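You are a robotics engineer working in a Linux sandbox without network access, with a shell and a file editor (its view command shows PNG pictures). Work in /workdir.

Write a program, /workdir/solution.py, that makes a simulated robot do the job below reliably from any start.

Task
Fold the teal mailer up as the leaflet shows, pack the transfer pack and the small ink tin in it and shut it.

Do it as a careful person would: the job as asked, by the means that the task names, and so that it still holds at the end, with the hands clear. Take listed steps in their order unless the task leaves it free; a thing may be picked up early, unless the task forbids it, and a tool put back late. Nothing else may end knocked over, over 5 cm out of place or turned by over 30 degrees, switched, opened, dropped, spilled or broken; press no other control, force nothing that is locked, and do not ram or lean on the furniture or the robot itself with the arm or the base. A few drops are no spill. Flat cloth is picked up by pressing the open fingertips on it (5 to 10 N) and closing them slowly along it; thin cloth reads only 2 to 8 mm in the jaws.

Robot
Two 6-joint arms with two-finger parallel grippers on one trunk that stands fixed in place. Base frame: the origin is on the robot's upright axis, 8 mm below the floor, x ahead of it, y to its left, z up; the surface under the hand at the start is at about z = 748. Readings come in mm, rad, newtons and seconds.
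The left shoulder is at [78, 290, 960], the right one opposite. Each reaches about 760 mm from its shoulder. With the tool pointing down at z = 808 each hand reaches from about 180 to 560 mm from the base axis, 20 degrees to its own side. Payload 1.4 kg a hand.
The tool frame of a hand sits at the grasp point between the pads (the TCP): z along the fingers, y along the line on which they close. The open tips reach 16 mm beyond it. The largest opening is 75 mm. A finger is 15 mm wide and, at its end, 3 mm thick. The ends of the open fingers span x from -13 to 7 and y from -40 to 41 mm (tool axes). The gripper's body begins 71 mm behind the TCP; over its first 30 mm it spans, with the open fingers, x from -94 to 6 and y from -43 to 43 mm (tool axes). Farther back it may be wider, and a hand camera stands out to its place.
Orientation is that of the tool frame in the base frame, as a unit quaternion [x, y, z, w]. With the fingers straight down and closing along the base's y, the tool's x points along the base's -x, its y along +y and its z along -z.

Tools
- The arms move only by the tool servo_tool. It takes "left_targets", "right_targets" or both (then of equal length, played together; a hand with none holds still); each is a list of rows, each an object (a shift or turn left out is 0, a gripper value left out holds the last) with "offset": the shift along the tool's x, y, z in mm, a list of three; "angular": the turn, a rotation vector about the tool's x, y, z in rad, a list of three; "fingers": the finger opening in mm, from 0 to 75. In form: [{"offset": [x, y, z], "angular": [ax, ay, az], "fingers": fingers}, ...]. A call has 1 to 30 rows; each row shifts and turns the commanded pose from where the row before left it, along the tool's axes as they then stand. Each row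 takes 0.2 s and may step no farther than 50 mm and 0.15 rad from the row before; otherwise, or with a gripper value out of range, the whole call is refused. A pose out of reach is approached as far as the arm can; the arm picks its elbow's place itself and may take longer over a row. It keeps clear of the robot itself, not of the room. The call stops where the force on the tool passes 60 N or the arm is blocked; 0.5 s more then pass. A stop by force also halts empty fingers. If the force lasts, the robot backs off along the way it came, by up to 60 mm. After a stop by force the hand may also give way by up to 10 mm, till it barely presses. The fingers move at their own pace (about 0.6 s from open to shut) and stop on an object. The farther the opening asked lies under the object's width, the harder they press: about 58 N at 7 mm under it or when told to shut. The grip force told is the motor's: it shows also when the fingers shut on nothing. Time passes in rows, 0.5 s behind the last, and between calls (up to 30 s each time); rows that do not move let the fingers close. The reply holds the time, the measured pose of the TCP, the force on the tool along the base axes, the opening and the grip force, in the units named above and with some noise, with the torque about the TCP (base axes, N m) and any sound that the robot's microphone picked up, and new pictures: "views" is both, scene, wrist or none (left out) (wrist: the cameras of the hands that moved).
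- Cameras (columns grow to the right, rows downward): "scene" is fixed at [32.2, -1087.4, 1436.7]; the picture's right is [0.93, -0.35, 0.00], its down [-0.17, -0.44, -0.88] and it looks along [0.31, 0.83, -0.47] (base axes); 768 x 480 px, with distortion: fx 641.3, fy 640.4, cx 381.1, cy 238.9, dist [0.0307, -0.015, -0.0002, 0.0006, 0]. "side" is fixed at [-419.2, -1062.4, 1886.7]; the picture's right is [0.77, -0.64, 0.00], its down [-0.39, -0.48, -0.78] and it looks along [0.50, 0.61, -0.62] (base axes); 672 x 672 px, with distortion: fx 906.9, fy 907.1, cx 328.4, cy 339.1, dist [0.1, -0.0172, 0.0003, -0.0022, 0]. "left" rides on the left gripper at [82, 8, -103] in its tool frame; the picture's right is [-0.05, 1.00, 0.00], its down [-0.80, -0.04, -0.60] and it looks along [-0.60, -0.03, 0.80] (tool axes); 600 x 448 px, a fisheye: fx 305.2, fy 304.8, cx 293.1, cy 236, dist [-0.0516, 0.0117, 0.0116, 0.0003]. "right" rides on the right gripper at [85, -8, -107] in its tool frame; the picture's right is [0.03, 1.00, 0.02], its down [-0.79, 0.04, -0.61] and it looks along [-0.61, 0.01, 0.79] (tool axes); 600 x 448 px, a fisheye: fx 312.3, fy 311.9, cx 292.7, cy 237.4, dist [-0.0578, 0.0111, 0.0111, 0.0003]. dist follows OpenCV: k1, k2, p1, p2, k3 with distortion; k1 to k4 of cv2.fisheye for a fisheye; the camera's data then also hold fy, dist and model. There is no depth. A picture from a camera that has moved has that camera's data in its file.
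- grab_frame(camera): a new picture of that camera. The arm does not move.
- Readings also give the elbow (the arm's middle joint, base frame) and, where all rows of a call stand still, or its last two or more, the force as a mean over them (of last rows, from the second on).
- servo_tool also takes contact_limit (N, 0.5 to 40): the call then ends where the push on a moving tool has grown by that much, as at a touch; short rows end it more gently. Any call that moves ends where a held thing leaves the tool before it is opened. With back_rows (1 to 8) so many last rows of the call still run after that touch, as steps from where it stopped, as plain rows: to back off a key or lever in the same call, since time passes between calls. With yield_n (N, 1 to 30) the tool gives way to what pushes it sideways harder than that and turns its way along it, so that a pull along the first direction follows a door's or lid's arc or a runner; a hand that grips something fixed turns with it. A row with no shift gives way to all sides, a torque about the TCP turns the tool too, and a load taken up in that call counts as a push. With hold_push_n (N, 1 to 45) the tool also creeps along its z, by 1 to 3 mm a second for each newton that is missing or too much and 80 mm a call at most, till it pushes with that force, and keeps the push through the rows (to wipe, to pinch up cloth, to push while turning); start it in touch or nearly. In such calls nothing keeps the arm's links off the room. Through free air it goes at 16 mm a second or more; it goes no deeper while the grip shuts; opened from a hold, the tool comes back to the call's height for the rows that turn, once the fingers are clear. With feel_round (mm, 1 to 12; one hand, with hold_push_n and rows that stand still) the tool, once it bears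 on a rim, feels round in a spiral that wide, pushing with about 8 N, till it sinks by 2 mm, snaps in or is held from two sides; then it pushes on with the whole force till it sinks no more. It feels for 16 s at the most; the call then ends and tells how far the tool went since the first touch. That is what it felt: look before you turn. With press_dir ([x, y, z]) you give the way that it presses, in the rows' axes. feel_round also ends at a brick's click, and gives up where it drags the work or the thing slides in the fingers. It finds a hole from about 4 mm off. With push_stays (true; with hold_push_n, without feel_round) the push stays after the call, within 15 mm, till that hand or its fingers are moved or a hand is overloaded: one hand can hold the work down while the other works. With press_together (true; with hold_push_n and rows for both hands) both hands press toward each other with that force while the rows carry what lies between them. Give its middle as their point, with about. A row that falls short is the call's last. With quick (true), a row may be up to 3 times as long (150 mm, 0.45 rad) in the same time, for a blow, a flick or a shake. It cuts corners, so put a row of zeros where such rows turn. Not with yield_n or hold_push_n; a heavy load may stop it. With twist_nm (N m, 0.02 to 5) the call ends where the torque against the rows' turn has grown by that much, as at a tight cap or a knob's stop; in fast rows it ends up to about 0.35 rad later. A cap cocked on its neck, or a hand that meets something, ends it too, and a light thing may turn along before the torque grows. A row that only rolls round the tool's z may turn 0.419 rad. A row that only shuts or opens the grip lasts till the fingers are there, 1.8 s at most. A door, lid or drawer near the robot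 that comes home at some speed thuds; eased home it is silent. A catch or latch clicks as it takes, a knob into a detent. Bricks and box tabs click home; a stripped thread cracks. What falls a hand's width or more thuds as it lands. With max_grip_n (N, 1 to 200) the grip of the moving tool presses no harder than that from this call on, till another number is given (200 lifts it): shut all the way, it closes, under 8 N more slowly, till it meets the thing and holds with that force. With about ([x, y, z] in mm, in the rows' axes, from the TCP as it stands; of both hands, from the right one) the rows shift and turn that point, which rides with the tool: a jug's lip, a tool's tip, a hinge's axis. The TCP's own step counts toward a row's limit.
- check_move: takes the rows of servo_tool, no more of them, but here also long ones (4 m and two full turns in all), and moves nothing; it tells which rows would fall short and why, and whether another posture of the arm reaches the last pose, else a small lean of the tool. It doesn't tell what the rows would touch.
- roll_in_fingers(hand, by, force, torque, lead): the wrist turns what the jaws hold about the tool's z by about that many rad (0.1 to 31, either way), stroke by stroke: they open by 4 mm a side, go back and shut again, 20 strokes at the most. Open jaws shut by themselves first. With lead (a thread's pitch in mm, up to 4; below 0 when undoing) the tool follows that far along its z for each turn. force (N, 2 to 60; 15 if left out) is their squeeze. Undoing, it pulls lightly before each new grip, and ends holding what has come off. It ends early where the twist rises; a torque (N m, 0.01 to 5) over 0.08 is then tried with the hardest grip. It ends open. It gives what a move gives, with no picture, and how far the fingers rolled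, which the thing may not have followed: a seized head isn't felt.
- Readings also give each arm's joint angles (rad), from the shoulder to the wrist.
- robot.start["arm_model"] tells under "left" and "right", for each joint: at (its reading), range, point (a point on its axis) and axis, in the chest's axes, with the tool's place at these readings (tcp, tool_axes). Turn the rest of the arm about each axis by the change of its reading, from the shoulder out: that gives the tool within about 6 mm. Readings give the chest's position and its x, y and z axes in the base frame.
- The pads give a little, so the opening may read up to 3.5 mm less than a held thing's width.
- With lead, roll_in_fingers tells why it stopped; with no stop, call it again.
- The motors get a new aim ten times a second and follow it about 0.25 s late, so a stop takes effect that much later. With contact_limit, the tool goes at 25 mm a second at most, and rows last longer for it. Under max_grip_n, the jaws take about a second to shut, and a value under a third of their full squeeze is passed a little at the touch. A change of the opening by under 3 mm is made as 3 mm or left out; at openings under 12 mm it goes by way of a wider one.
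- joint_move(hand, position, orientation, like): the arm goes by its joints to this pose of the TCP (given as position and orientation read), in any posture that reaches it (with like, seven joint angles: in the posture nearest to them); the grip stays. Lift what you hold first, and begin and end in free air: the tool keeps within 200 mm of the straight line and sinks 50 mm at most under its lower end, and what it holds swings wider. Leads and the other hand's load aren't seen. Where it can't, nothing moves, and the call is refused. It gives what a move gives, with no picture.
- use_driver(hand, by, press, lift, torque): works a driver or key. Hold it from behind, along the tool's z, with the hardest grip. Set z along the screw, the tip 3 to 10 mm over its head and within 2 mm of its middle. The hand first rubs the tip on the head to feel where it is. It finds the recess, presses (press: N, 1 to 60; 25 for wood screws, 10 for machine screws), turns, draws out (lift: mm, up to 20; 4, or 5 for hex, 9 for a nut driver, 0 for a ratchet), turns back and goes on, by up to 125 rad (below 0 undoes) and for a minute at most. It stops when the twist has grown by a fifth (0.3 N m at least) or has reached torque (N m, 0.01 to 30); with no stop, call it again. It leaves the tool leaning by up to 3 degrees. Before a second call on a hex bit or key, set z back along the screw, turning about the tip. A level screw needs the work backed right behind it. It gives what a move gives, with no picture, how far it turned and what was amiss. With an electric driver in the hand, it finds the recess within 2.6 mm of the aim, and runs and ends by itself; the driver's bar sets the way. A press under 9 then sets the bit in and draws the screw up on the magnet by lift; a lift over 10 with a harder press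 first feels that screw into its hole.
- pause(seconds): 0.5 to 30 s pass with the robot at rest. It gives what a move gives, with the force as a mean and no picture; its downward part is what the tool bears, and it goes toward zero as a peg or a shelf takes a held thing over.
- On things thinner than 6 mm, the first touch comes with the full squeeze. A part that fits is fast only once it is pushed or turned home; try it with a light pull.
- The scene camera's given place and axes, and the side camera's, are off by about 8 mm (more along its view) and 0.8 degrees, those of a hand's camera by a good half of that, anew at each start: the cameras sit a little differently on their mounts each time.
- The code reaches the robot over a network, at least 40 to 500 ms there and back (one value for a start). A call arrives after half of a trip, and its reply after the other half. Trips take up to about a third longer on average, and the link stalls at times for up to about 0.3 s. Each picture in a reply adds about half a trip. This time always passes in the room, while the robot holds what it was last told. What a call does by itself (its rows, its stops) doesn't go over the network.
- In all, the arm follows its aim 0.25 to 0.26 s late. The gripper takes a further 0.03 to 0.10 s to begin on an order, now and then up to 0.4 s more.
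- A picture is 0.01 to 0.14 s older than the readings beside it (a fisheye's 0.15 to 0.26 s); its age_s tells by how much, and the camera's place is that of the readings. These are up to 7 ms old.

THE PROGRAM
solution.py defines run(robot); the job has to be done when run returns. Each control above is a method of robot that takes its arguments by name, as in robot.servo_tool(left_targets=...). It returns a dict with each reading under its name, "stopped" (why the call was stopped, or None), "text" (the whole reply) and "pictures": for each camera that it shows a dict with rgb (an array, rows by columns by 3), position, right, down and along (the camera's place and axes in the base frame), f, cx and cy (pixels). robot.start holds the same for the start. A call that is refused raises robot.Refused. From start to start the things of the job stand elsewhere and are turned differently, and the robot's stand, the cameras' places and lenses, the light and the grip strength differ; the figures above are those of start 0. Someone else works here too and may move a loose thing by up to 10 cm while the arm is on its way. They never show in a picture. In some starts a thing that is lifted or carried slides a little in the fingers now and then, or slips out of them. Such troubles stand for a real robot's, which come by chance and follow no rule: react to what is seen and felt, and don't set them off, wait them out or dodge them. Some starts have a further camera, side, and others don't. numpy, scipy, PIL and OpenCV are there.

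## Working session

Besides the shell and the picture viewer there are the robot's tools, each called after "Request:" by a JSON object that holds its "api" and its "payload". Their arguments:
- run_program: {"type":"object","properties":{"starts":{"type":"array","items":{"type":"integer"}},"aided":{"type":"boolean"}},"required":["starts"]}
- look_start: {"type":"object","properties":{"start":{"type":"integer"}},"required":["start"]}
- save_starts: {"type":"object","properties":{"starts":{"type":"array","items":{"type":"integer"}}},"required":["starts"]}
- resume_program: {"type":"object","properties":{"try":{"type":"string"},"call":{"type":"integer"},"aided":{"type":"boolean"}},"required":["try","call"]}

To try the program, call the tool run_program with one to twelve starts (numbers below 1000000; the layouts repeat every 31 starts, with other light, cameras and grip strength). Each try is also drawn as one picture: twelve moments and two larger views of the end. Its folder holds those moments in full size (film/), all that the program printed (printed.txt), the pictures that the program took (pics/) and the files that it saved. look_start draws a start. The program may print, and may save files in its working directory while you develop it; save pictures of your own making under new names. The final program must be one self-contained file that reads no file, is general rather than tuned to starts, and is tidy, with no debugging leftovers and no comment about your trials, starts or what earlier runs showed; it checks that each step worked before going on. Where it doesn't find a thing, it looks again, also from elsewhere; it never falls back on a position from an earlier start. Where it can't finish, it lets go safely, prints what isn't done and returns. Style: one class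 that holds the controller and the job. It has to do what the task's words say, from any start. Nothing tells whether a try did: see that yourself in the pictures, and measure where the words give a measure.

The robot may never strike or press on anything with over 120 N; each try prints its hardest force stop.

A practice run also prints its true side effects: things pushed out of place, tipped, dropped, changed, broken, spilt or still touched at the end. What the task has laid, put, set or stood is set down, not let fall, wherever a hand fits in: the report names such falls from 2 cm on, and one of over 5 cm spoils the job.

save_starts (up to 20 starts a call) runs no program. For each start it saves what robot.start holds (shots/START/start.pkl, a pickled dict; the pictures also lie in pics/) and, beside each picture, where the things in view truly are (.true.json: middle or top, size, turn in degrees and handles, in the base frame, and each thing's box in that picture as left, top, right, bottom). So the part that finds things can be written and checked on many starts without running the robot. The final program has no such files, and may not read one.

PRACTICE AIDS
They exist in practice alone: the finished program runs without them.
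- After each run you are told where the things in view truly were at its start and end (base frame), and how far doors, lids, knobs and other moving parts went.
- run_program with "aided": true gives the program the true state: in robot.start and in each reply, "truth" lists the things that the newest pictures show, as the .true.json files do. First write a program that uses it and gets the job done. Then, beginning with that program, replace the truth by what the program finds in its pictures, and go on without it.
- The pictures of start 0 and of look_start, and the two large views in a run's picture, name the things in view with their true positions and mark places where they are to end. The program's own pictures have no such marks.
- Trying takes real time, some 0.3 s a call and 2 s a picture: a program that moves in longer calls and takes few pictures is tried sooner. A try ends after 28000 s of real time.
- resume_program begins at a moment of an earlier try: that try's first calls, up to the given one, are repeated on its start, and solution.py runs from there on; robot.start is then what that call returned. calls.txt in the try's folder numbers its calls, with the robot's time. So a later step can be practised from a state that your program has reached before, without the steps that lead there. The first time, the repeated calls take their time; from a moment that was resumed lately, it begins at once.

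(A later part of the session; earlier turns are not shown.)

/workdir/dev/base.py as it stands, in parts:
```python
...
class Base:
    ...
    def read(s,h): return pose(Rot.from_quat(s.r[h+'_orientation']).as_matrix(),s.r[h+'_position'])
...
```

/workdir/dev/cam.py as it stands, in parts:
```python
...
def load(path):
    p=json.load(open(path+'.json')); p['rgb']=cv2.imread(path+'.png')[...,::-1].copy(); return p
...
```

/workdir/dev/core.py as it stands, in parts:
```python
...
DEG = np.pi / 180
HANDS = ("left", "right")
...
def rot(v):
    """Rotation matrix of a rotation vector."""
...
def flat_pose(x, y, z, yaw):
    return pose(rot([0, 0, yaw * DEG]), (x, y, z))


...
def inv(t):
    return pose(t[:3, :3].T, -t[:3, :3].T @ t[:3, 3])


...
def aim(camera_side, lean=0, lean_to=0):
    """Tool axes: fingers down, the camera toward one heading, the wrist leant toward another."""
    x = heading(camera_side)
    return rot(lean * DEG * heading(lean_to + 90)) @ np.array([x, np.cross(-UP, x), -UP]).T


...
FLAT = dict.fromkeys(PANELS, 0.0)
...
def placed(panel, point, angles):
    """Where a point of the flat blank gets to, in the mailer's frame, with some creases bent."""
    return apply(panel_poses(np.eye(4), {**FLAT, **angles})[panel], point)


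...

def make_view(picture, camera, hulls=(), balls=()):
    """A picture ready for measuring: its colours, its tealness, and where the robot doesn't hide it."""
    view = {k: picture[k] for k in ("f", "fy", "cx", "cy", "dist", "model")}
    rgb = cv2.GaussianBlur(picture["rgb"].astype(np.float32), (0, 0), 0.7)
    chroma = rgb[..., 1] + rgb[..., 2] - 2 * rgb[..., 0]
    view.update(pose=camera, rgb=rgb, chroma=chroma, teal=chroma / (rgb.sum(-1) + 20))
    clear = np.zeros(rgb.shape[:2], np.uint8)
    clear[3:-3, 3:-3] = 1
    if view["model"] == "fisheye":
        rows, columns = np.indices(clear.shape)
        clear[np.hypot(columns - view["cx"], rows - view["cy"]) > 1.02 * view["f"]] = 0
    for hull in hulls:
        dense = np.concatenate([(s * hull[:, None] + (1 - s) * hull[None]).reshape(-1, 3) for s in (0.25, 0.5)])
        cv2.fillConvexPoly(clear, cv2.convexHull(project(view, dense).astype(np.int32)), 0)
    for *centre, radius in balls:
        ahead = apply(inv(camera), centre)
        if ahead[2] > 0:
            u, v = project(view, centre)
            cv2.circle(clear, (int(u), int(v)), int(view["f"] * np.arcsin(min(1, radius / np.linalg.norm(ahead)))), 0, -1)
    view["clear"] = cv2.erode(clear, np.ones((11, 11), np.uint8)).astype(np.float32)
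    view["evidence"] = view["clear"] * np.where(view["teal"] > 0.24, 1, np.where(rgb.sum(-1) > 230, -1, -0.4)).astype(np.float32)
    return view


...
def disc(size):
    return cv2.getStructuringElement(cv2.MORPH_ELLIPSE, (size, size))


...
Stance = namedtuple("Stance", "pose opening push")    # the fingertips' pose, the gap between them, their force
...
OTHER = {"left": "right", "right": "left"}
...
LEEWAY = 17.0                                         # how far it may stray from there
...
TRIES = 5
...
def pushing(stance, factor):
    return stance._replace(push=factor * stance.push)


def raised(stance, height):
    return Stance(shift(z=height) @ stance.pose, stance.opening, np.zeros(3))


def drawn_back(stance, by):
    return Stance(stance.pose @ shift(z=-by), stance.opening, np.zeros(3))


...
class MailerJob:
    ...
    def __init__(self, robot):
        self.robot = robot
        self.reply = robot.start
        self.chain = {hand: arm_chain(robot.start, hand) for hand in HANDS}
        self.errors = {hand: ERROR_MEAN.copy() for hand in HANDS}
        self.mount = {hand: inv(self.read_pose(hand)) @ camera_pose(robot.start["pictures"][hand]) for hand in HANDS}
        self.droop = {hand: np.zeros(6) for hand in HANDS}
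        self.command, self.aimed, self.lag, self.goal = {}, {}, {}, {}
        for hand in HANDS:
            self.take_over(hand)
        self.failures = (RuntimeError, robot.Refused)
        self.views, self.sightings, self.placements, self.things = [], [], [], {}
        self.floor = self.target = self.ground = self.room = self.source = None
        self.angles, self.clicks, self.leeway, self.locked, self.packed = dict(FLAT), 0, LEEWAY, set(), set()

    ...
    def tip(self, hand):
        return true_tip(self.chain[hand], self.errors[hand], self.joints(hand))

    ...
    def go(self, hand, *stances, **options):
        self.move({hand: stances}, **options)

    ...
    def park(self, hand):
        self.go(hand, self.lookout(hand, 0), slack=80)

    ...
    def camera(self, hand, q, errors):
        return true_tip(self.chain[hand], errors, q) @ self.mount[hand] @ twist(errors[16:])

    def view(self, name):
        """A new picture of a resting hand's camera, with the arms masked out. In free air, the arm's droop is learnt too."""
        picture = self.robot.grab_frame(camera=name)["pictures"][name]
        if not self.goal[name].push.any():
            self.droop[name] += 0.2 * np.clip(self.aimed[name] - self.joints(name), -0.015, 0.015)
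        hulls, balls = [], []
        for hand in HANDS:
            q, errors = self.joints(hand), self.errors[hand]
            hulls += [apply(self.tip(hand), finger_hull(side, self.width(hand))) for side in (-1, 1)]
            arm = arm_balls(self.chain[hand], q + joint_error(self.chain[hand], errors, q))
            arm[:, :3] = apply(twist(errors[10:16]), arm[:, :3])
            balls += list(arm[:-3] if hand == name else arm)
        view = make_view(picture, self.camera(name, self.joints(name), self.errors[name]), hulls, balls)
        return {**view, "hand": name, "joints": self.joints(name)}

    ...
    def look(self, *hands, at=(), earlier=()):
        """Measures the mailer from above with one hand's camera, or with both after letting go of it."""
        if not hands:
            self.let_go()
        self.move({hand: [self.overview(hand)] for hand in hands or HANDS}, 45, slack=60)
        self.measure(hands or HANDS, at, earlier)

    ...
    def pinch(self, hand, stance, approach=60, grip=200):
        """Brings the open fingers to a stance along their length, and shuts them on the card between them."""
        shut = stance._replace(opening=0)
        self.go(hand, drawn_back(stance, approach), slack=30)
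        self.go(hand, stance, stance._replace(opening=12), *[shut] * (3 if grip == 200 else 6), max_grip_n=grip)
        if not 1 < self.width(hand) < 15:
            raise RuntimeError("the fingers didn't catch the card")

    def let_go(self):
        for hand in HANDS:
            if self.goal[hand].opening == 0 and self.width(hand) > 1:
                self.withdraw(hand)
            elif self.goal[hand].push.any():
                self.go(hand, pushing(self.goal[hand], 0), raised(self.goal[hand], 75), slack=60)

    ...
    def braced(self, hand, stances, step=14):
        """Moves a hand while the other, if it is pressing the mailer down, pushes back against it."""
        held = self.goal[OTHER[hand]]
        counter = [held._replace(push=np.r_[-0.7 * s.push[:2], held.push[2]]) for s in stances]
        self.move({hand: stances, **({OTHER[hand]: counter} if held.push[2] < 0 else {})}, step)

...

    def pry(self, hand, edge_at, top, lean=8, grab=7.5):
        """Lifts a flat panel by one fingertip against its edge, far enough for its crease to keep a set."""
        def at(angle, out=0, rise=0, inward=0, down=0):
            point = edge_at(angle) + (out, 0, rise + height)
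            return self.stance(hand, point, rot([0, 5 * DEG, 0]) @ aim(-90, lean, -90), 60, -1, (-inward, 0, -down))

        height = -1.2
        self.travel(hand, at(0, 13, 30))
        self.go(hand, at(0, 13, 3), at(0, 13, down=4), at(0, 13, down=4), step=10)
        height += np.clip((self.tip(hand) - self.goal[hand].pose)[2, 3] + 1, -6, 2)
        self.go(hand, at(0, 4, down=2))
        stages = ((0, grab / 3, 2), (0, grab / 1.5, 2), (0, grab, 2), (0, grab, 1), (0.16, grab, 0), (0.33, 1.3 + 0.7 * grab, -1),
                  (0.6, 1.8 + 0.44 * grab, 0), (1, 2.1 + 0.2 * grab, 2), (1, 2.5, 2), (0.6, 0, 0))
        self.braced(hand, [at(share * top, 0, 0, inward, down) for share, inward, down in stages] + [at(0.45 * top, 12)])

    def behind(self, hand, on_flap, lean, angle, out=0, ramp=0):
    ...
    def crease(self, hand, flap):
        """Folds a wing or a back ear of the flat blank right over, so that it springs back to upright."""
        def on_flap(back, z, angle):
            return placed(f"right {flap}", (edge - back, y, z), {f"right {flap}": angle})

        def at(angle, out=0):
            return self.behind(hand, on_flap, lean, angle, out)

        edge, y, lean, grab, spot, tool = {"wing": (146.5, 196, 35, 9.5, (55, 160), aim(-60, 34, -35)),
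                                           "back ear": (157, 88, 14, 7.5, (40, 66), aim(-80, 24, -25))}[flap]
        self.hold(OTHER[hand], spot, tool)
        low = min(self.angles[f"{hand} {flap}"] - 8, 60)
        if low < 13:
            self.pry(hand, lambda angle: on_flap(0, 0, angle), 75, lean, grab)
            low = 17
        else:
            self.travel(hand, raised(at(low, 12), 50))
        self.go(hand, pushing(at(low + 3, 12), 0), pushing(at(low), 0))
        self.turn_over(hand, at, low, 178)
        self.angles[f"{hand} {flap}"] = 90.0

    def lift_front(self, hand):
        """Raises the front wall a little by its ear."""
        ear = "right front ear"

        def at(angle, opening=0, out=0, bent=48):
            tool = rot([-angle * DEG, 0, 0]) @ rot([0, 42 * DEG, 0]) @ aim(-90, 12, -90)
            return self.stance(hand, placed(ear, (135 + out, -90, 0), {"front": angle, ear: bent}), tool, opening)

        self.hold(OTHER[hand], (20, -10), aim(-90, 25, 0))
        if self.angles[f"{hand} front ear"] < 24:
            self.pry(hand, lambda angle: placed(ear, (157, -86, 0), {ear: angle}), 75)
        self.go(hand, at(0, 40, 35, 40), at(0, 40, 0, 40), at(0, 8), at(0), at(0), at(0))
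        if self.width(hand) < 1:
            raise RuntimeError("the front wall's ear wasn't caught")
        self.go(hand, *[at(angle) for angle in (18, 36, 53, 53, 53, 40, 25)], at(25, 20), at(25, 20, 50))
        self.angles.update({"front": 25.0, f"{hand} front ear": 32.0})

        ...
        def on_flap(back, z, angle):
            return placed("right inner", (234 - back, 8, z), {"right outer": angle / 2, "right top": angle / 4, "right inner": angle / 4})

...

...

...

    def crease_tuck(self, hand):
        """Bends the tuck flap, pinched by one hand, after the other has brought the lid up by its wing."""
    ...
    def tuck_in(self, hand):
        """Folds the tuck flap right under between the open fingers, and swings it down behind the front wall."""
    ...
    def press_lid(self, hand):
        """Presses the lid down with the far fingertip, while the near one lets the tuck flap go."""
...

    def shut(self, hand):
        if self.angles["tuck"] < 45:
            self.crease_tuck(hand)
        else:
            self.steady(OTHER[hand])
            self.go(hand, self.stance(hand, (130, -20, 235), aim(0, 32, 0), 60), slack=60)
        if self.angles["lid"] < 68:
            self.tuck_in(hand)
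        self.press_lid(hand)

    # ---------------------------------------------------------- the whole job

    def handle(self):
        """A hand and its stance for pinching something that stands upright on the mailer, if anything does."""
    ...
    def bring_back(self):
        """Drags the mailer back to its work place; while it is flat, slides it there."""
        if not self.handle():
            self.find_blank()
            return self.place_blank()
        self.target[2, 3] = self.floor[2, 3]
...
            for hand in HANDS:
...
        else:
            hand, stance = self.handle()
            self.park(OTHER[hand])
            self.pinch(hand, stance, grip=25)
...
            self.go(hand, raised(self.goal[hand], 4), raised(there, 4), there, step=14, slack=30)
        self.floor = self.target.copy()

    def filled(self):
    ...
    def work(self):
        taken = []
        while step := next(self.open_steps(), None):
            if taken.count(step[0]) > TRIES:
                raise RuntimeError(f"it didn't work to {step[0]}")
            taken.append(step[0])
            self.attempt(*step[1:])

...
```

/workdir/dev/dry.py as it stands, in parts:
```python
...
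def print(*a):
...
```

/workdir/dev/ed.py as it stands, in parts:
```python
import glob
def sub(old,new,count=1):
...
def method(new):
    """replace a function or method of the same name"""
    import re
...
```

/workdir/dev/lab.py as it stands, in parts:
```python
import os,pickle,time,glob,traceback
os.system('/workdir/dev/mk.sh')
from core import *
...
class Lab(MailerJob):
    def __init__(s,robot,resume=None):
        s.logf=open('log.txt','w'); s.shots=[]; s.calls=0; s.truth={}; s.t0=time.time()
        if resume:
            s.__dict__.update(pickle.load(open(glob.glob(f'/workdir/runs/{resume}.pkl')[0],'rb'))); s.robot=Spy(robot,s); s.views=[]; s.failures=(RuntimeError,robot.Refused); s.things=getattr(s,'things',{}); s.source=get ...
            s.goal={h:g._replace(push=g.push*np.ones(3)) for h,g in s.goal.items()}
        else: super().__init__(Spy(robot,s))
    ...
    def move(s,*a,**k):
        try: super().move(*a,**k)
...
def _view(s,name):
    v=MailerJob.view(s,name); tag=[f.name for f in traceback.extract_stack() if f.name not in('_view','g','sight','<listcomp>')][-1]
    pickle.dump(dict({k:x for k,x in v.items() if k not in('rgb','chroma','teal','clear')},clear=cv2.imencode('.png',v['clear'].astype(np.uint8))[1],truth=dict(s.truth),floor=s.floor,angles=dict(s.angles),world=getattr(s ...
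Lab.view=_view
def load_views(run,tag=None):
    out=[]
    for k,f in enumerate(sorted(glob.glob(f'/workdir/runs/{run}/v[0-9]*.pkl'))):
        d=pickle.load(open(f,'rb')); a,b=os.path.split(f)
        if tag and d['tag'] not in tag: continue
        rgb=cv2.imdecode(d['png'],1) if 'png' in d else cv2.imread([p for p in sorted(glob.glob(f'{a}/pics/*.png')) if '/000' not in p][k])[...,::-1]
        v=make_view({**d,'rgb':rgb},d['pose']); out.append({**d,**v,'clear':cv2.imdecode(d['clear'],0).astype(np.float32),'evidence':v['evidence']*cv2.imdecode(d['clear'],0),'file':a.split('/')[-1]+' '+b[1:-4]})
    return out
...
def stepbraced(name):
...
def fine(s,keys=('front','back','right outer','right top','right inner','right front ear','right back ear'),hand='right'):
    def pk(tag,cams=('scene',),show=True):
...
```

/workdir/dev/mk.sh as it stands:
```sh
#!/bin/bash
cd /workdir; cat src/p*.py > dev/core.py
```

```bash
cd /workdir && ./L
```

```text
123_start14
1 g | lid=-38 Lbe=90 Lfe=90 Lo=90 Lt=88 Li=91 Lw=95 Rbe=90 Rt=82 Ri=97 Rw=93 | box[-1 1 -1] l[152 -22 173] e[2 -2 -2] f[0 -2 0] r[93 66 200] e[1 -1 -1] f[4 -8 -2] w50
2 g | B=89 Ro=90 Rw=90 | box[-1 1 -1] l[152 -22 173] e[2 -2 -2] f[0 -2 0] r[92 81 141] e[0 -1 -3] f[1 -3 0] w2 g58
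3 g | | box[-1 1 -1] l[152 -22 173] e[2 -2 -2] f[2 -2 -1] r[92 81 140] e[0 -1 -3] f[1 -2 4] w2 g59
4 g | lid=-25 Rfe=90 | box[-1 1 -1] l[152 -22 173] e[2 -2 -2] f[0 -2 -1] r[90 61 143] e[-2 -2 -3] f[-2 4 5] w2 g58
5 g | lid=-13 | box[-1 1 -1] l[152 -22 173] e[2 -2 -2] f[1 -2 0] r[90 41 141] e[-2 -3 -3] f[-3 3 4] w2 g58
6 g | F=89 | box[-1 1 -1] l[152 -22 173] e[2 -2 -2] f[1 -2 -1] r[90 23 134] e[-2 -3 -4] f[-2 1 2] w2 g58
7 g | lid=14 | box[0 3 -1] l[152 -22 173] e[2 -2 -2] f[1 -2 0] r[91 7 122] e[-1 -2 -6] f[-2 2 4] w2 g58
8 g | B=91 lid=26 | box[1 4 -1] l[152 -22 173] e[2 -2 -2] f[2 -2 -1] r[91 -7 105] e[-1 -3 -8] f[-1 0 5] w2 g58
9 g | lid=14 | box[1 3 -1] l[152 -22 173] e[2 -2 -2] f[2 -3 0] r[92 5 121] e[0 -3 -6] f[-1 -1 0] w2 g58
10 g | | box[1 3 -1] l[150 19 248] e[0 -1 -2] f[0 -5 -2] w50 r[92 5 121] e[0 -3 -6] f[0 0 -1] w2 g58
11 g | | box[1 3 -1] l[48 11 251] e[1 -3 0] f[-1 0 1] w50 r[92 5 121] e[0 -3 -6] f[-1 0 0] w2 g58
12 g | | box[1 4 -1] yaw-1 l[26 27 195] e[1 -1 -2] f[0 -1 1] w2 g58 r[92 5 121] e[0 -3 -6] f[-1 1 0] w2 g58
13 g | | box[1 4 -1] yaw-1 l[26 27 195] e[1 -1 -2] f[1 -1 3] w2 g58 r[91 5 121] e[-1 -3 -5] f[0 1 1] w2 g58
14 g | | box[1 4 -1] yaw-1 l[26 27 195] e[1 -1 -2] f[1 -1 2] w2 g58 r[91 -35 152] e[-1 1 1] f[-2 3 -2] w23
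15 g | | box[1 4 -1] yaw-1 l[26 28 195] e[1 0 -2] f[0 0 1] w2 g58 r[101 -26 76] e[0 -1 -1] f[2 -1 2]
16 g | | box[1 4 -1] yaw-1 l[26 28 195] e[1 0 -2] f[1 0 1] w2 g58 r[105 -31 56] e[4 -6 -11] f[2 0 13]
17 g | lid=17 tuck=12 | box[1 4 -1] yaw-1 l[27 20 193] e[2 -7 -3] f[-3 3 2] w2 g58 r[105 -31 56] e[4 -6 -11] f[1 0 13]
18 g | B=89 lid=13 tuck=37 | box[1 5 -1] yaw-1 l[24 30 191] e[-1 -5 -2] f[1 -1 1] w2 g58 r[105 -31 56] e[4 -6 -11] f[1 -1 14]
19 g | lid=5 tuck=66 | box[1 6 0] yaw-1 tilt1 l[22 45 188] e[-3 1 -1] f[3 -1 3] w2 g58 r[105 -31 56] e[4 -6 -11] f[2 -1 15]
20 g | lid=-14 tuck=96 | box[1 6 -1] yaw-1 l[23 87 178] e[-2 2 0] f[3 -5 2] w2 g58 r[105 -31 56] e[4 -6 -11] f[0 0 14]
21 g | B=86 lid=-40 tuck=130 | box[1 6 -1] yaw-1 l[23 138 146] e[-2 3 5] f[4 -4 5] w2 g58 r[105 -31 56] e[4 -6 -11] f[0 -1 13]
22 g | | box[1 6 -1] yaw-1 l[23 138 146] e[-2 2 5] f[3 -3 4] w2 g58 r[105 -31 56] e[4 -6 -11] f[1 0 14]
23 g | lid=-19 tuck=98 | box[1 6 -1] yaw-1 l[23 99 176] e[-2 4 0] f[0 3 0] w2 g58 r[105 -31 56] e[4 -6 -11] f[2 0 15]
24 g | B=89 tuck=78 | box[0 4 -1] yaw-1 l[24 49 185] e[-1 5 -2] f[1 2 0] w2 g58 r[105 -31 56] e[4 -6 -11] f[2 0 14]
25 g | lid=13 tuck=70 | box[0 3 -1] l[26 18 178] e[1 3 -3] f[0 2 2] w2 g58 r[105 -31 56] e[4 -6 -11] f[1 0 13]
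26 g | lid=3 tuck=67 | box[0 3 -1] l[27 41 187] e[2 2 -2] f[2 -1 0] w2 g58 r[105 -31 56] e[4 -6 -11] f[1 -1 13]
27 g | | box[0 3 -1] l[23 40 187] e[-2 2 -1] f[1 0 -1] w30 r[105 -31 56] e[4 -6 -11] f[2 0 14]
28 g | | box[0 3 -1] l[21 -11 210] e[-4 3 3] f[-2 2 -1] w30 r[105 -31 56] e[4 -6 -11] f[1 1 13]
29 g | | box[0 3 -1] l[24 -12 255] e[-1 1 2] f[1 1 -2] w30 r[104 -31 56] e[3 -6 -11] f[2 -1 13]
```

```bash
cd /workdir && python3 - <<'E'
import sys; sys.path.insert(0,'/workdir/dev')
from ed import *
method('''
    def steady(self, hand, force=14):
        """Holds the box down from outside, clear of the lid: one fingertip on a side wall's top, the other against its face."""
        def at(x, z, opening, down=0):
            return self.stance(hand, (x, -10, z), tool, opening, -1, (-0.12 * down, 0, -down))

        tool = rot([0, 50 * DEG, 0]) @ aim(-90, np.interp(self.floor[0, 3], (400, 520), (15, 40)), -90)
        self.go(hand, at(165, 105, 36), at(135, 47, 36), slack=40)
        self.go(hand, at(103, 47, 36), at(103, 52, 15, 3), at(104, 54, 15, force), at(104, 54, 15, force), step=10)
        if (self.tip(hand) - self.goal[hand].pose)[2, 3] < -18:
            raise RuntimeError("the fingers slipped off the side wall")
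''')
sub('''        hand, stance = self.handle()
        self.park(OTHER[hand])
        self.pinch(hand, stance, grip=25)
        self.target[2, 3] = self.floor[2, 3]
        there = Stance(self.target @ inv(self.floor) @ stance.pose, 0, stance.push)
        self.go(hand, raised(self.goal[hand], 4), raised(there, 4), there, step=14, slack=30)
''','''        self.target[2, 3] = self.floor[2, 3]
        way = self.target @ inv(self.floor)
        if self.angles["lid"] > 0 and self.packed:
            for hand in HANDS:
                self.steady(hand, 5)
            self.move({hand: [self.goal[hand]._replace(pose=way @ self.goal[hand].pose)] * 3 for hand in HANDS}, 14, slack=30)
        else:
            hand, stance = self.handle()
            self.park(OTHER[hand])
            self.pinch(hand, stance, grip=25)
            there = Stance(way @ stance.pose, 0, stance.push)
            self.go(hand, raised(self.goal[hand], 4), raised(there, 4), there, step=14, slack=30)
''')
E
cat > solution.py <<'E'
import sys; sys.path.insert(0,'/workdir/dev')
from lab import *
@guarded
def run(robot):
    s=Lab(robot,open('/workdir/dev/from.txt').read().strip())
    s.auto=('scene',); s.show='all'; lg=s.log; pk=s.peek
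    def peek(tag,*a,**k):
        if not any(w in tag for w in('pinch','withdraw')): pk(tag,*a,**k)
    s.peek=peek
    s.shut('left')
E
echo 121_start13/c519 > dev/from.txt; python3 dev/dry.py 2>&1 | tail
```

```text
8 shut>crease_tuck:1767 card -25 left rail lid
shut>tuck_in:1782 card -3 left rail tuck
shut>tuck_in>bend>braced:1433 card -19 left rail tuck
shut>tuck_in>bend>braced:1433 card -10 left rail tuck
dry done
```

Request:
{"api": "resume_program", "payload": {"try": "121_start13", "call": 519, "aided": true}}

```text
start 13: the program ran to its end; ended at 1094 s after 36 calls; force stops 0; side effects: order box right dust is still touched; order box right side is still touched; order box right roll is still touched; picture: runs/124_start13/film.png
truly, at the start (base frame, mm): teal mailer middle [373.0, -79.0, 739.0], turned -34.0 degrees; transfer pack middle [305.0, 381.0, 746.0], turned 100.0 degrees; teal mailer inside top [375.0, -75.0, 741.0], turned -34.0 degrees; small ink tin middle [504.0, -355.0, 747.0], turned 101.0 degrees; teal mailer front wall middle [321.0, -156.0, 739.0], turned to 0.0 degrees (shut 90.0, open 0.0); teal mailer left front ear middle [216.0, -85.0, 739.0], turned to -0.0 degrees (shut 90.0, open 0.0); teal mailer left outer wall middle [260.0, -4.0, 739.0], turned to 0.0 degrees (shut 90.0, open 0.0); teal mailer right front ear middle [428.0, -226.0, 739.0], turned to -0.0 degrees (shut 90.0, open 0.0); teal mailer left wall top middle [231.0, 15.0, 739.0], turned to 0.0 degrees (shut 90.0, open 0.0); teal mailer right outer wall middle [485.0, -153.0, 739.0], turned to 0.0 degrees (shut 90.0, open 0.0); teal mailer back wall middle [424.0, -1.0, 739.0], turned to -0.0 degrees (shut 90.0, open 0.0);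 teal mailer left inner wall middle [202.0, 34.0, 739.0], turned to 0.0 degrees (shut 90.0, open 0.0); teal mailer right wall top middle [514.0, -173.0, 739.0], turned to 0.0 degrees (shut 90.0, open 0.0); teal mailer left back ear middle [317.0, 68.0, 739.0], turned to 0.0 degrees (shut 90.0, open 0.0); teal mailer right back ear middle [529.0, -73.0, 739.0], turned to 0.0 degrees (shut 90.0, open 0.0); teal mailer right inner wall middle [543.0, -192.0, 739.0], turned to 0.0 degrees (shut 90.0, open 0.0)
truly, at the end (base frame, mm): teal mailer middle [442.0, -4.0, 739.0], turned -92.0 degrees; transfer pack middle [443.0, 27.0, 749.0], turned 88.0 degrees; teal mailer inside top [446.0, -4.0, 741.0], turned -92.0 degrees; small ink tin middle [440.0, -52.0, 750.0], turned -161.0 degrees; teal mailer right wall top middle [439.0, -104.0, 802.0], turned to 89.3 degrees (shut 90.0, open 0.0); teal mailer right lid wing middle [438.0, -88.0, 783.0], turned to 108.7 degrees (shut 90.0, open 0.0); teal mailer right outer wall middle [439.0, -107.0, 771.0], turned to 89.5 degrees (shut 90.0, open 0.0); teal mailer right inner wall middle [439.0, -100.0, 771.0], turned to 90.1 degrees (shut 90.0, open 0.0); teal mailer right front ear middle [405.0, -103.0, 770.0], turned to 89.5 degrees (shut 90.0, open 0.0); teal mailer right back ear middle [472.0, -105.0, 769.0], turned to 89.5 degrees (shut 90.0, open 0.0); teal mailer lid middle [442.0, -4.0, 805.0], turned to 86.0 degrees (shut 90.0, open 0.0); teal mailer tuck flap middle [383.0, -2.0, 780.0], turned to 93.4 degrees (shut 90.0, open 0.0); teal mailer front wall middle [380.0, -2.0, 771.0], turned to 89.3 degrees (shut 90.0, open 0.0); teal mailer back wall middle [503.0, -6.0, 771.0], turned to 91.2 degrees (shut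 90.0, open 0.0); teal mailer left lid wing middle [443.0, 86.0, 782.0], turned to 94.9 degrees (shut 90.0, open 0.0); teal mailer left wall top middle [445.0, 97.0, 802.0], turned to 90.5 degrees (shut 90.0, open 0.0)
truly, parts that move: teal mailer front wall turns from 90 (shut) to 0 (open) degrees: 0 at the start, 0 to 159.7 on the way, 89.3 at the end; teal mailer left front ear turns from 90 (shut) to 0 (open) degrees: -0 at the start, -73.3 to 161.3 on the way, 89.5 at the end; teal mailer left outer wall turns from 90 (shut) to 0 (open) degrees: 0 at the start, 0 to 90.4 on the way, 89.6 at the end; teal mailer right front ear turns from 90 (shut) to 0 (open) degrees: -0 at the start, -73.4 to 161.3 on the way, 89.5 at the end; teal mailer left wall top turns from 90 (shut) to 0 (open) degrees: 0 at the start, 0 to 98.1 on the way, 90.5 at the end; teal mailer right outer wall turns from 90 (shut) to 0 (open) degrees: 0 at the start, 0 to 90.4 on the way, 89.5 at the end; teal mailer back wall turns from 90 (shut) to 0 (open) degrees: -0 at the start, -0 to 91.2 on the way, 91.2 at the end; teal mailer left inner wall turns from 90 (shut) to 0 (open) degrees: 0 at the start, 0 to 108.6 on the way, 88.8 at the end
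```

```bash
cd /workdir && ./L; python3 -c "
import cv2
im=cv2.imread('v/m.png'); cv2.imwrite('v/a.png',im[:720])"
```

```text
124_start13
3 crease_tuck | B=91 F=89 lid=15 Lt=90 Lw=97 Rbe=90 Rfe=90 Ro=90 Rt=89 Ri=90 Rw=90 | box[0 3 0] l[150 -22 174] e[0 -1 -1] f[1 -3 0] r[92 7 123] e[0 -1 -3] f[-1 -1 0] w2 g55
4 crease_tuck | | box[0 3 0] l[151 20 250] e[1 0 0] f[-1 -6 -4] w50 r[92 7 124] e[0 -1 -3] f[0 0 0] w2 g55
9 steady | | box[0 5 0] l[25 26 196] e[0 -2 0] f[0 -1 1] w2 g55 r[123 -10 61] e[-1 0 0] f[0 0 2] w36
10 steady | | box[-1 5 0] l[25 27 196] e[0 -1 0] f[2 -1 1] w2 g55 r[99 -12 52] e[0 -2 -7] f[0 1 12] w17 g10
11 crease_tuck | lid=4 tuck=67 Lw=95 | box[-1 6 1] yaw-1 l[26 40 191] e[1 2 2] f[1 -1 1] w2 g55 r[99 -12 53] e[0 -2 -7] f[2 0 11] w17 g10
12 crease_tuck | tuck=64 | box[0 5 1] yaw-1 l[25 -12 254] e[0 1 1] f[-1 2 -2] w30 r[99 -12 53] e[0 -2 -7] f[0 0 11] w17 g10
13 tuck_in | | box[0 5 1] yaw-1 l[48 52 241] e[0 0 1] f[2 -8 -4] w72 r[99 -12 53] e[0 -2 -7] f[0 1 11] w17 g10
tuck_in 541 Lbe=90 Lfe=90 Lo=90 Li=89 | box[2 7] yaw-1 0.80
14 tuck_in | lid=30 tuck=115 | box[2 7 0] yaw-1 l[23 3 136] e[1 1 2] f[0 3 2] w45 g2 r[101 -9 53] e[0 -2 -7] f[0 1 11] w17 g10
15 braced | lid=42 | box[2 7 0] yaw-1 l[23 -12 123] e[1 -2 0] f[-1 3 3] w46 g2 r[102 -9 52] e[1 -2 -7] f[0 0 13] w17 g11
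16 braced | lid=55 Rw=92 | box[2 7 0] yaw-1 l[24 -23 104] e[1 -4 -5] f[-2 2 3] w46 g3 r[101 -9 52] e[1 -2 -7] f[0 1 12] w17 g11
17 braced | lid=66 tuck=114 | box[2 7 0] yaw-1 l[24 -29 88] e[2 -3 -6] f[-1 0 2] w46 g2 r[101 -9 52] e[0 -2 -7] f[1 1 12] w17 g11
18 braced | lid=72 tuck=116 Rw=95 | box[2 7 0] yaw-1 l[23 -31 76] e[0 0 -2] f[1 -2 8] w45 r[101 -10 52] e[0 -3 -8] f[0 2 10] w17 g11
19 press_lid | lid=86 tuck=93 Rw=109 | box[2 7 0] yaw-1 l[17 -40 69] e[-4 12 4] f[1 1 -1] w64 r[101 -10 52] e[0 -4 -8] f[0 2 12] w17 g11
20 press_lid | | box[2 7 0] yaw-1 l[21 -58 235] e[-1 -1 0] f[1 -1 -2] w73 r[101 -10 52] e[0 -4 -8] f[0 1 12] w17 g11
```

```bash
cd /workdir && python3 - <<'E'
import sys; sys.path.insert(0,'/workdir/dev')
from ed import *
sub("at(103, 52, 15, 3), at(104, 54, 15, force), at(104, 54, 15, force)","at(103, 54, 11, 3), at(104, 56, 11, force), at(104, 56, 11, force)")
sub('''    def let_go(self):
        for hand in HANDS:''','''    def let_go(self, hands=HANDS):
        for hand in hands:''')
sub("self.go(hand, pushing(self.goal[hand], 0), raised(self.goal[hand], 75), slack=60)","back = drawn_back(self.goal[hand], 25)\n                self.go(hand, pushing(self.goal[hand], 0), back, raised(back, 55), slack=60)")
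method('''
    def shut(self, hand):
        if self.angles["tuck"] < 45:
            self.crease_tuck(hand)
        else:
            if self.angles["lid"] < 68:
                self.steady(OTHER[hand])
            self.go(hand, self.stance(hand, (130, -20, 235), aim(0, 32, 0), 60), slack=60)
        if self.angles["lid"] < 68:
            self.tuck_in(hand)
        self.let_go([OTHER[hand]])
        self.press_lid(hand)
''')
E
cd /tmp; cat > /workdir/dev/t21.py <<'E'
"""residuals of the sightings"""
import sys; sys.path.insert(0,'/workdir/dev')
from lab import *
class R: Refused=ValueError; start=None
for run in sys.argv[1:]:
    f=sorted(glob.glob(f'/workdir/runs/{run}/c[0-9]*.pkl'),key=os.path.getmtime)[0]
    s=Lab(R,run+'/'+os.path.basename(f)[:-4]); o=[]
    for hand,p,q,cam,w in s.sightings:
        F=flat_pose(*s.placements[p][:2],s.floor[2,3],s.placements[p][2]); d=inv(F)@s.camera(hand,q,s.errors[hand])@inv(cam)
        o.append(f"{hand[0]}{p}:{np.linalg.norm(d[:3,3]):.0f}")
    print(run,*o,np.round(s.placements[-3:]).tolist())
E
python3 /workdir/dev/t21.py 121_start6 121_start13 121_start10
```

```text
121_start6 r0:1 r0:2 r0:1 r0:1 r0:6 r0:1 r0:2 r1:1 r1:1 r2:0 r2:1 r2:1 r2:1 r2:1 r2:1 r2:0 r2:0 r2:0 [[464.0, -16.0, -38.0], [466.0, -17.0, -39.0], [406.0, -1.0, -91.0]]
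121_start13 l0:1 r0:1 l0:3 r0:1 l0:0 r0:1 l0:1 r0:2 l1:1 r1:1 l1:2 l1:1 l1:1 l1:1 l1:1 l1:1 l1:1 l1:1 r1:1 r1:1 r1:1 r1:1 r1:1 r1:0 r1:0 r1:0 [[344.0, -76.0, -33.0], [395.0, -1.0, -89.0]]
121_start10 l0:1 r0:2 l0:2 r0:2 l0:5 l0:1 r0:5 l1:1 r1:1 l2:2 r2:2 l3:2 r3:1 l3:2 r3:3 l4:0 r4:2 l4:2 r4:2 l5:1 r5:3 l5:3 r5:2 l6:2 r6:1 l6:2 l6:2 l6:1 l6:2 l6:1 l6:1 l6:1 l6:1 r6:1 r6:1 r6:1 r6:2 r6:1 r6:0 r6:1 r6:1 [[432.0, 27.0, -2.0], [413.0, 14.0, -84.0], [401.0, -4.0, -93.0]]
```

```bash
cd /tmp; cat > /workdir/dev/t22.py <<'E'
import sys; sys.path.insert(0,'/workdir/dev')
from lab import *
def teal(c): return (c[...,1]+c[...,2]-2*c[...,0])/(c.sum(-1)+20)
R=[]
for n in range(31):
    st=pickle.load(open(f'/workdir/shots/{n}/start.pkl','rb'))
    for h in HANDS:
        rgb=cv2.GaussianBlur(st['pictures'][h]['rgb'].astype(np.float32),(0,0),.7)
        g=rgb[395:440,230:370].reshape(-1,3); g=g[g.sum(1)<np.percentile(g.sum(1),90)].mean(0)
        b=rgb*(g.mean()/g); m=cv2.erode(((teal(b)>.22)&(b[...,1]>.8*b[...,2])&(b[...,2]>.8*b[...,1])).astype(np.uint8),disc(7))>0
        if m.sum()>800: c=np.median(rgb[m],0); R.append([n,h=='left',teal(c),teal(c*g.mean()/g),g[0]/g[1],g[2]/g[1],g[1],c[1],c[2]/c[1],c[2]/c[1]*g[1]/g[2]])
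R=np.array(R); np.set_printoptions(precision=2); print(len(R)); print(np.percentile(R[:,2:],[0,10,50,90,100],axis=0)); print(R[np.argsort(R[:,2])[:5]]); print(R[np.argsort(R[:,3])[:3]])
E
python3 /workdir/dev/t22.py
```

```text
62
[[  0.23   0.34   0.89   0.73  26.8   90.32   0.85   0.94]
 [  0.32   0.35   0.93   0.86  34.3  102.41   0.91   1.  ]
 [  0.37   0.39   1.02   0.95  45.55 118.25   0.98   1.04]
 [  0.42   0.43   1.11   1.02  65.97 139.81   1.07   1.09]
 [  0.48   0.45   1.23   1.08  91.32 158.12   1.12   1.17]]
[[ 28.     0.     0.23   0.35   1.11   0.73  74.15  97.92   0.85   1.17]
 [  6.     1.     0.25   0.39   1.23   0.84  26.8   90.32   0.95   1.14]
 [ 29.     1.     0.27   0.37   1.12   0.86  66.   114.96   0.92   1.06]
 [ 29.     0.     0.28   0.35   1.09   0.86  37.73  91.79   0.93   1.08]
 [ 26.     1.     0.3    0.39   1.11   0.86  52.14 117.74   0.89   1.03]]
[[  2.     0.     0.32   0.34   1.01   0.96  48.66 128.75   0.91   0.95]
 [ 20.     0.     0.34   0.34   0.99   0.99  57.02 111.77   1.03   1.04]
 [ 26.     0.     0.33   0.34   0.99   0.96  47.81 118.99   0.96   1.  ]]
```

```bash
cd /workdir && python3 - <<'E'
import sys; sys.path.insert(0,'/workdir/dev')
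from ed import *
sub('''def make_view(picture, camera, hulls=(), balls=()):''','''def white_balance(picture):
    """Gains that take out a hand camera's colour cast, going by the grey gripper at the bottom of its picture."""
    grey = picture["rgb"][-53:-8, 230:370].reshape(-1, 3).astype(np.float32)
    gains = (1.02, 1.0, 0.95) / (1 + grey[grey.sum(1) <= np.percentile(grey.sum(1), 90)].mean(0))
    return gains / gains.mean()


def make_view(picture, gains, camera, hulls=(), balls=()):''')
sub('''cv2.GaussianBlur(picture["rgb"].astype(np.float32), (0, 0), 0.7)''','''cv2.GaussianBlur((picture["rgb"] * gains).astype(np.float32), (0, 0), 0.7)''')
sub("make_view(picture, self.camera(","make_view(picture, self.gains[name], self.camera(")
sub('''        self.droop = {hand: np.zeros(6) for hand in HANDS}
''','''        self.gains = {hand: white_balance(robot.start["pictures"][hand]) for hand in HANDS}
        self.droop = {hand: np.zeros(6) for hand in HANDS}
''')
sub("v=make_view({**d,'rgb':rgb},d['pose'])","v=make_view({**d,'rgb':rgb},d.get('gains',white_balance({'rgb':rgb})),d['pose'])")
sub("tag=tag,tip=s.tip(name),","tag=tag,gains=s.gains[name],tip=s.tip(name),")
sub("s.leeway=LEEWAY; s.target","s.leeway=LEEWAY; s.gains=getattr(s,'gains',dict.fromkeys(HANDS,np.ones(3))); s.target")
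E
ls runs/121_start13/c1[0-9]*.pkl | sed 's/runs.121_//' | tr '\n' ' '; grep -n "R wing\|right wing\|^hold\|^attempt" runs/121_start13/log.txt | head -12
cat > solution.py <<'E'
import sys; sys.path.insert(0,'/workdir/dev')
from lab import *
@guarded
def run(robot):
    s=Lab(robot,'121_start13/c162'); stepbraced('pry'); fine(s,('front','right front ear'),'right')
    s.auto=('right',); s.show='all'; s.zoom=200; ear='right front ear'
    s.pry('right',lambda a: placed(ear,(157,-86,0),{ear:a}),75)
E
python3 dev/dry.py 2>&1 | tail -3
```

```text
start13/c111.pkl start13/c116.pkl start13/c134.pkl start13/c139.pkl start13/c157.pkl start13/c162.pkl start13/c177.pkl start13/c181.pkl start13/c186.pkl start13/c197.pkl 4:attempt 88  | box[0 0] yaw0   
6:hold 93  | box[1 1] yaw0   
7:attempt 111  | box[1 1] yaw-0   
8:>> crease right wing
9:hold 116 Lw=97 | box[-1  0] yaw-0   
10:attempt 134  | box[1 2] yaw-0   
11:>> crease right wing
12:hold 139  | box[1 2] yaw-0   
13:attempt 157  | box[1 2] yaw-0   
15:hold 162  | box[1 2] yaw-0   
20:hold 186  | box[-2  0] yaw0   
21:attempt 197 F=23 Rfe=36 | box[2 3] yaw0  ERR Rfe-9 
8 dry done
```

Request:
{"api": "resume_program", "payload": {"try": "121_start13", "call": 162, "aided": true}}

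```text
start 13: the program ran to its end; ended at 318 s after 28 calls; force stops 0; side effects: order box is still touched; picture: runs/125_start13/film.png
truly, at the start (base frame, mm): teal mailer middle [373.0, -79.0, 739.0], turned -34.0 degrees; transfer pack middle [305.0, 381.0, 746.0], turned 100.0 degrees; teal mailer inside top [375.0, -75.0, 741.0], turned -34.0 degrees; small ink tin middle [504.0, -355.0, 747.0], turned 101.0 degrees; teal mailer front wall middle [321.0, -156.0, 739.0], turned to 0.0 degrees (shut 90.0, open 0.0); teal mailer left front ear middle [216.0, -85.0, 739.0], turned to -0.0 degrees (shut 90.0, open 0.0); teal mailer left outer wall middle [260.0, -4.0, 739.0], turned to 0.0 degrees (shut 90.0, open 0.0); teal mailer right front ear middle [428.0, -226.0, 739.0], turned to -0.0 degrees (shut 90.0, open 0.0); teal mailer left wall top middle [231.0, 15.0, 739.0], turned to 0.0 degrees (shut 90.0, open 0.0); teal mailer right outer wall middle [485.0, -153.0, 739.0], turned to 0.0 degrees (shut 90.0, open 0.0); teal mailer back wall middle [424.0, -1.0, 739.0], turned to -0.0 degrees (shut 90.0, open 0.0); teal mailer left inner wall middle [202.0, 34.0, 739.0], turned to 0.0 degrees (shut 90.0, open 0.0); teal mailer right wall top middle [514.0, -173.0, 739.0], turned to 0.0 degrees (shut 90.0, open 0.0); teal mailer left back ear middle [317.0, 68.0, 739.0], turned to 0.0 degrees (shut 90.0, open 0.0); teal mailer right back ear middle [529.0, -73.0, 739.0], turned to 0.0 degrees (shut 90.0, open 0.0); teal mailer right inner wall middle [543.0, -192.0, 739.0], turned to 0.0 degrees (shut 90.0, open 0.0)
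truly, at the end (base frame, mm): teal mailer middle [424.0, -4.0, 739.0], turned -89.0 degrees; transfer pack middle [305.0, 381.0, 746.0], turned 100.0 degrees; teal mailer inside top [428.0, -4.0, 741.0], turned -89.0 degrees; small ink tin middle [504.0, -355.0, 747.0], turned 101.0 degrees; teal mailer right front ear middle [333.0, -132.0, 746.0], turned to 12.9 degrees (shut 90.0, open 0.0); teal mailer front wall middle [331.0, -5.0, 739.0], turned to 0.0 degrees (shut 90.0, open 0.0); teal mailer right outer wall middle [425.0, -139.0, 739.0], turned to -0.0 degrees (shut 90.0, open 0.0); teal mailer left outer wall middle [422.0, 131.0, 739.0], turned to 0.0 degrees (shut 90.0, open 0.0); teal mailer right wall top middle [426.0, -174.0, 739.0], turned to 0.1 degrees (shut 90.0, open 0.0); teal mailer back wall middle [517.0, -3.0, 739.0], turned to 0.0 degrees (shut 90.0, open 0.0); teal mailer right inner wall middle [426.0, -208.0, 739.0], turned to 0.0 degrees (shut 90.0, open 0.0); teal mailer left front ear middle [330.0, 122.0, 739.0], turned to 0.0 degrees (shut 90.0, open 0.0); teal mailer left wall top middle [421.0, 166.0, 739.0], turned to 0.0 degrees (shut 90.0, open 0.0); teal mailer left back ear middle [514.0, 124.0, 739.0], turned to 0.1 degrees (shut 90.0, open 0.0); teal mailer left inner wall middle [421.0, 200.0, 739.0], turned to -0.0 degrees (shut 90.0, open 0.0); teal mailer right back ear middle [517.0, -130.0, 739.0], turned to 0.1 degrees (shut 90.0, open 0.0)
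truly, parts that move: teal mailer front wall turns from 90 (shut) to 0 (open) degrees: 0 at the start, 0 to 0 on the way, 0 at the end; teal mailer left front ear turns from 90 (shut) to 0 (open) degrees: -0 at the start, -0 to -0 on the way, 0 at the end; teal mailer left outer wall turns from 90 (shut) to 0 (open) degrees: 0 at the start, 0 to 0.1 on the way, 0 at the end; teal mailer right front ear turns from 90 (shut) to 0 (open) degrees: -0 at the start, -0 to 27 on the way, 12.9 at the end; teal mailer left wall top turns from 90 (shut) to 0 (open) degrees: 0 at the start, 0 to 0 on the way, 0 at the end; teal mailer right outer wall turns from 90 (shut) to 0 (open) degrees: 0 at the start, 0 to 0 on the way, -0 at the end; teal mailer back wall turns from 90 (shut) to 0 (open) degrees: -0 at the start, -0 to -0 on the way, 0 at the end; teal mailer left inner wall turns from 90 (shut) to 0 (open) degrees: 0 at the start, 0 to 0 on the way, -0 at the end
```

```bash
cd /workdir && ./L; python3 -c "
import cv2
im=cv2.imread('v/m.png'); cv2.imwrite('v/a.png',cv2.resize(im[:1080],None,fx=.7,fy=.7))"
```

```text
125_start13
1 travel F0.0 Rfe0.5 [140 -85 30] f[-1 1 2] w60
2 pry F0.0 Rfe0.5 [141 -87 1] f[1 0 6] w60
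3 pry F0.0 Rfe0.5 [136 -88 1] f[2 -2 4] w60
4 braced F0.0 Rfe0.4 [125 -89 2] f[0 -2 7] w60
5 braced F0.0 Rfe0.4 [124 -88 2] f[3 -2 4] w60 g1
6 braced F0.0 Rfe0.4 [123 -88 2] f[7 -2 2] w60 g2
7 braced F0.0 Rfe0.6 [123 -88 3] f[6 -3 0] w60 g2
8 braced F0.0 Rfe12.3 [122 -88 14] f[5 0 -4] w60 g2
9 braced F0.0 Rfe27.0 [118 -88 29] f[3 1 -3] w60 g1
10 braced F0.0 Rfe12.9 [94 -83 48] f[1 1 0] w60
11 braced F0.0 Rfe12.9 [72 -84 59] f[2 -3 0] w60
12 braced F0.0 Rfe12.9 [76 -86 57] f[1 -3 0] w60
13 braced F0.0 Rfe12.9 [110 -87 41] f[0 0 -1] w60
14 braced F0.0 Rfe12.9 [129 -86 34] f[-1 2 -1] w60
```

View /workdir/v/a.png

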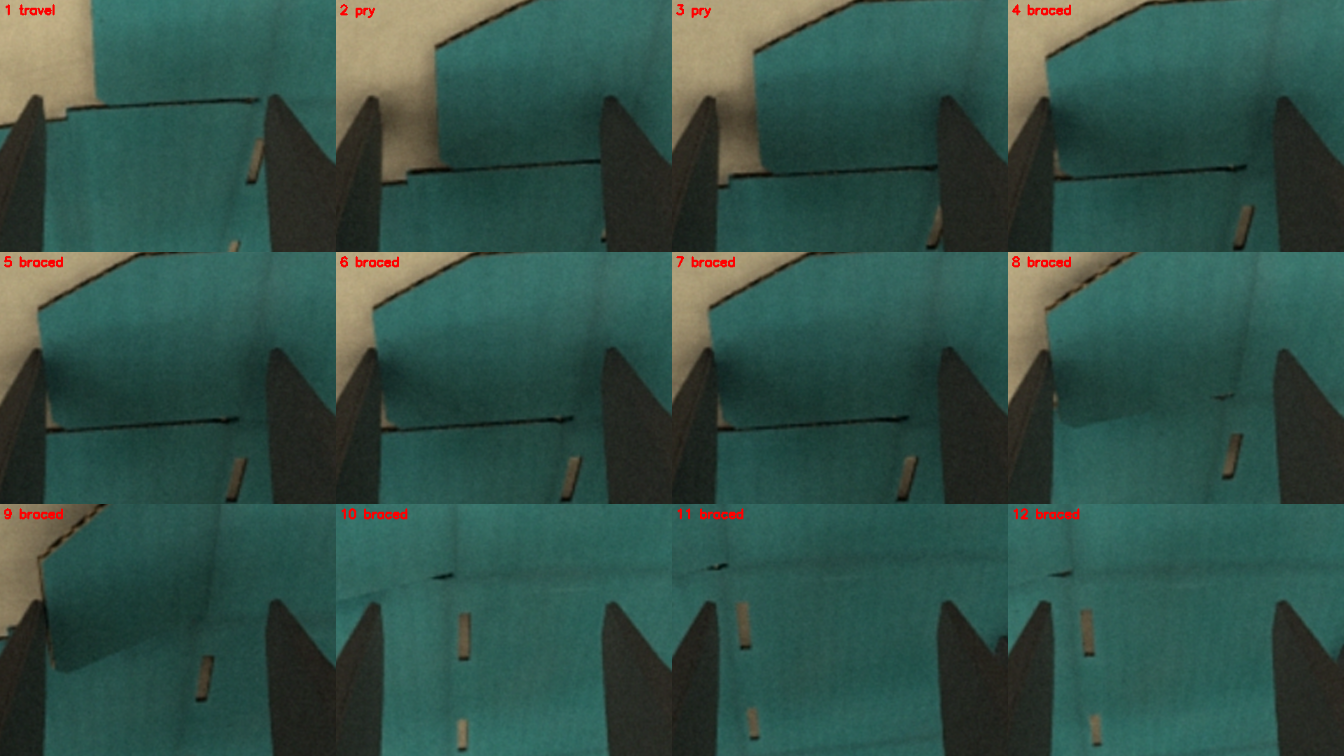

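```bash
cd /workdir && python3 - <<'E'
import sys; sys.path.insert(0,'/workdir/dev')
from ed import *
sub('''        stages = ((0, grab / 3, 2), (0, grab / 1.5, 2), (0, grab, 2), (0, grab, 1), (0.16, grab, 0), (0.33, 1.3 + 0.7 * grab, -1),
                  (0.6, 1.8 + 0.44 * grab, 0), (1, 2.1 + 0.2 * grab, 2), (1, 2.5, 2), (0.6, 0, 0))
        self.braced(hand, [at(share * top, 0, 0, inward, down) for share, inward, down in stages] + [at(0.45 * top, 12)])
''','''        grab *= 1 + 0.15 * min(self.retries, 3)
        stages = ((0, grab / 3, 2), (0, grab / 1.5, 2), (0, grab, 2), (0, grab, 1), (12, grab, 0), (25, grab, 0.08 * grab),
                  (45, 0.88 * grab, 0.35 * grab), (60, 0.62 * grab, 0.45 * grab), (75, 3, 3), (75, 2.5, 2), (45, 0, 0))
        self.braced(hand, [at(angle, 0, 0, inward, down) for angle, inward, down in stages] + [at(34, 12)])
''')
sub("def pry(self, hand, edge_at, top, lean=8, grab=7.5):","def pry(self, hand, edge_at, lean=8, grab=8.0):")
sub("on_flap(0, 0, angle), 75, lean, grab)","on_flap(0, 0, angle), lean, grab)")
sub('''            self.pry(hand, lambda angle: placed(ear, (157, -86, 0), {ear: angle}), 75)
        self.go(hand, at(0, 40, 35, 40), at(0, 40, 0, 40), at(0, 8), at(0), at(0), at(0))
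''','''            self.pry(hand, lambda angle: placed(ear, (157, -86, 0), {ear: angle}))
            self.angles[f"{hand} front ear"] = 40.0
            self.look(hand, at=[f"{hand} front ear"])
        start = self.angles[f"{hand} front ear"]
        if start < 24:
            return
        self.go(hand, raised(at(0, 40, 35, start), 25), at(0, 40, 35, start), at(0, 40, 0, start), at(0, 8), at(0), at(0), at(0))
''')
sub('''"wing": (146.5, 196, 35, 9.5,''','''"wing": (146.5, 196, 35, 10,''')
sub('''"back ear": (157, 88, 14, 7.5,''','''"back ear": (157, 88, 14, 8,''')
sub('''            if taken.count(step[0]) > TRIES:
''','''            self.retries = taken.count(step[0])
            if self.retries > TRIES:
''')
sub("self.angles, self.clicks, self.leeway, self.locked, self.packed = dict(FLAT), 0, LEEWAY, set(), set()","self.angles, self.locked, self.packed = dict(FLAT), set(), set()\n        self.clicks, self.retries, self.leeway = 0, 0, LEEWAY")
sub("s.leeway=LEEWAY; s.gains","s.leeway=LEEWAY; s.retries=getattr(s,'retries',0); s.gains")
E
sed -i "s/{ear:a}),75)/{ear:a}))/" solution.py; python3 dev/dry.py 2>&1 | tail -3
```

```text
8 dry done
```

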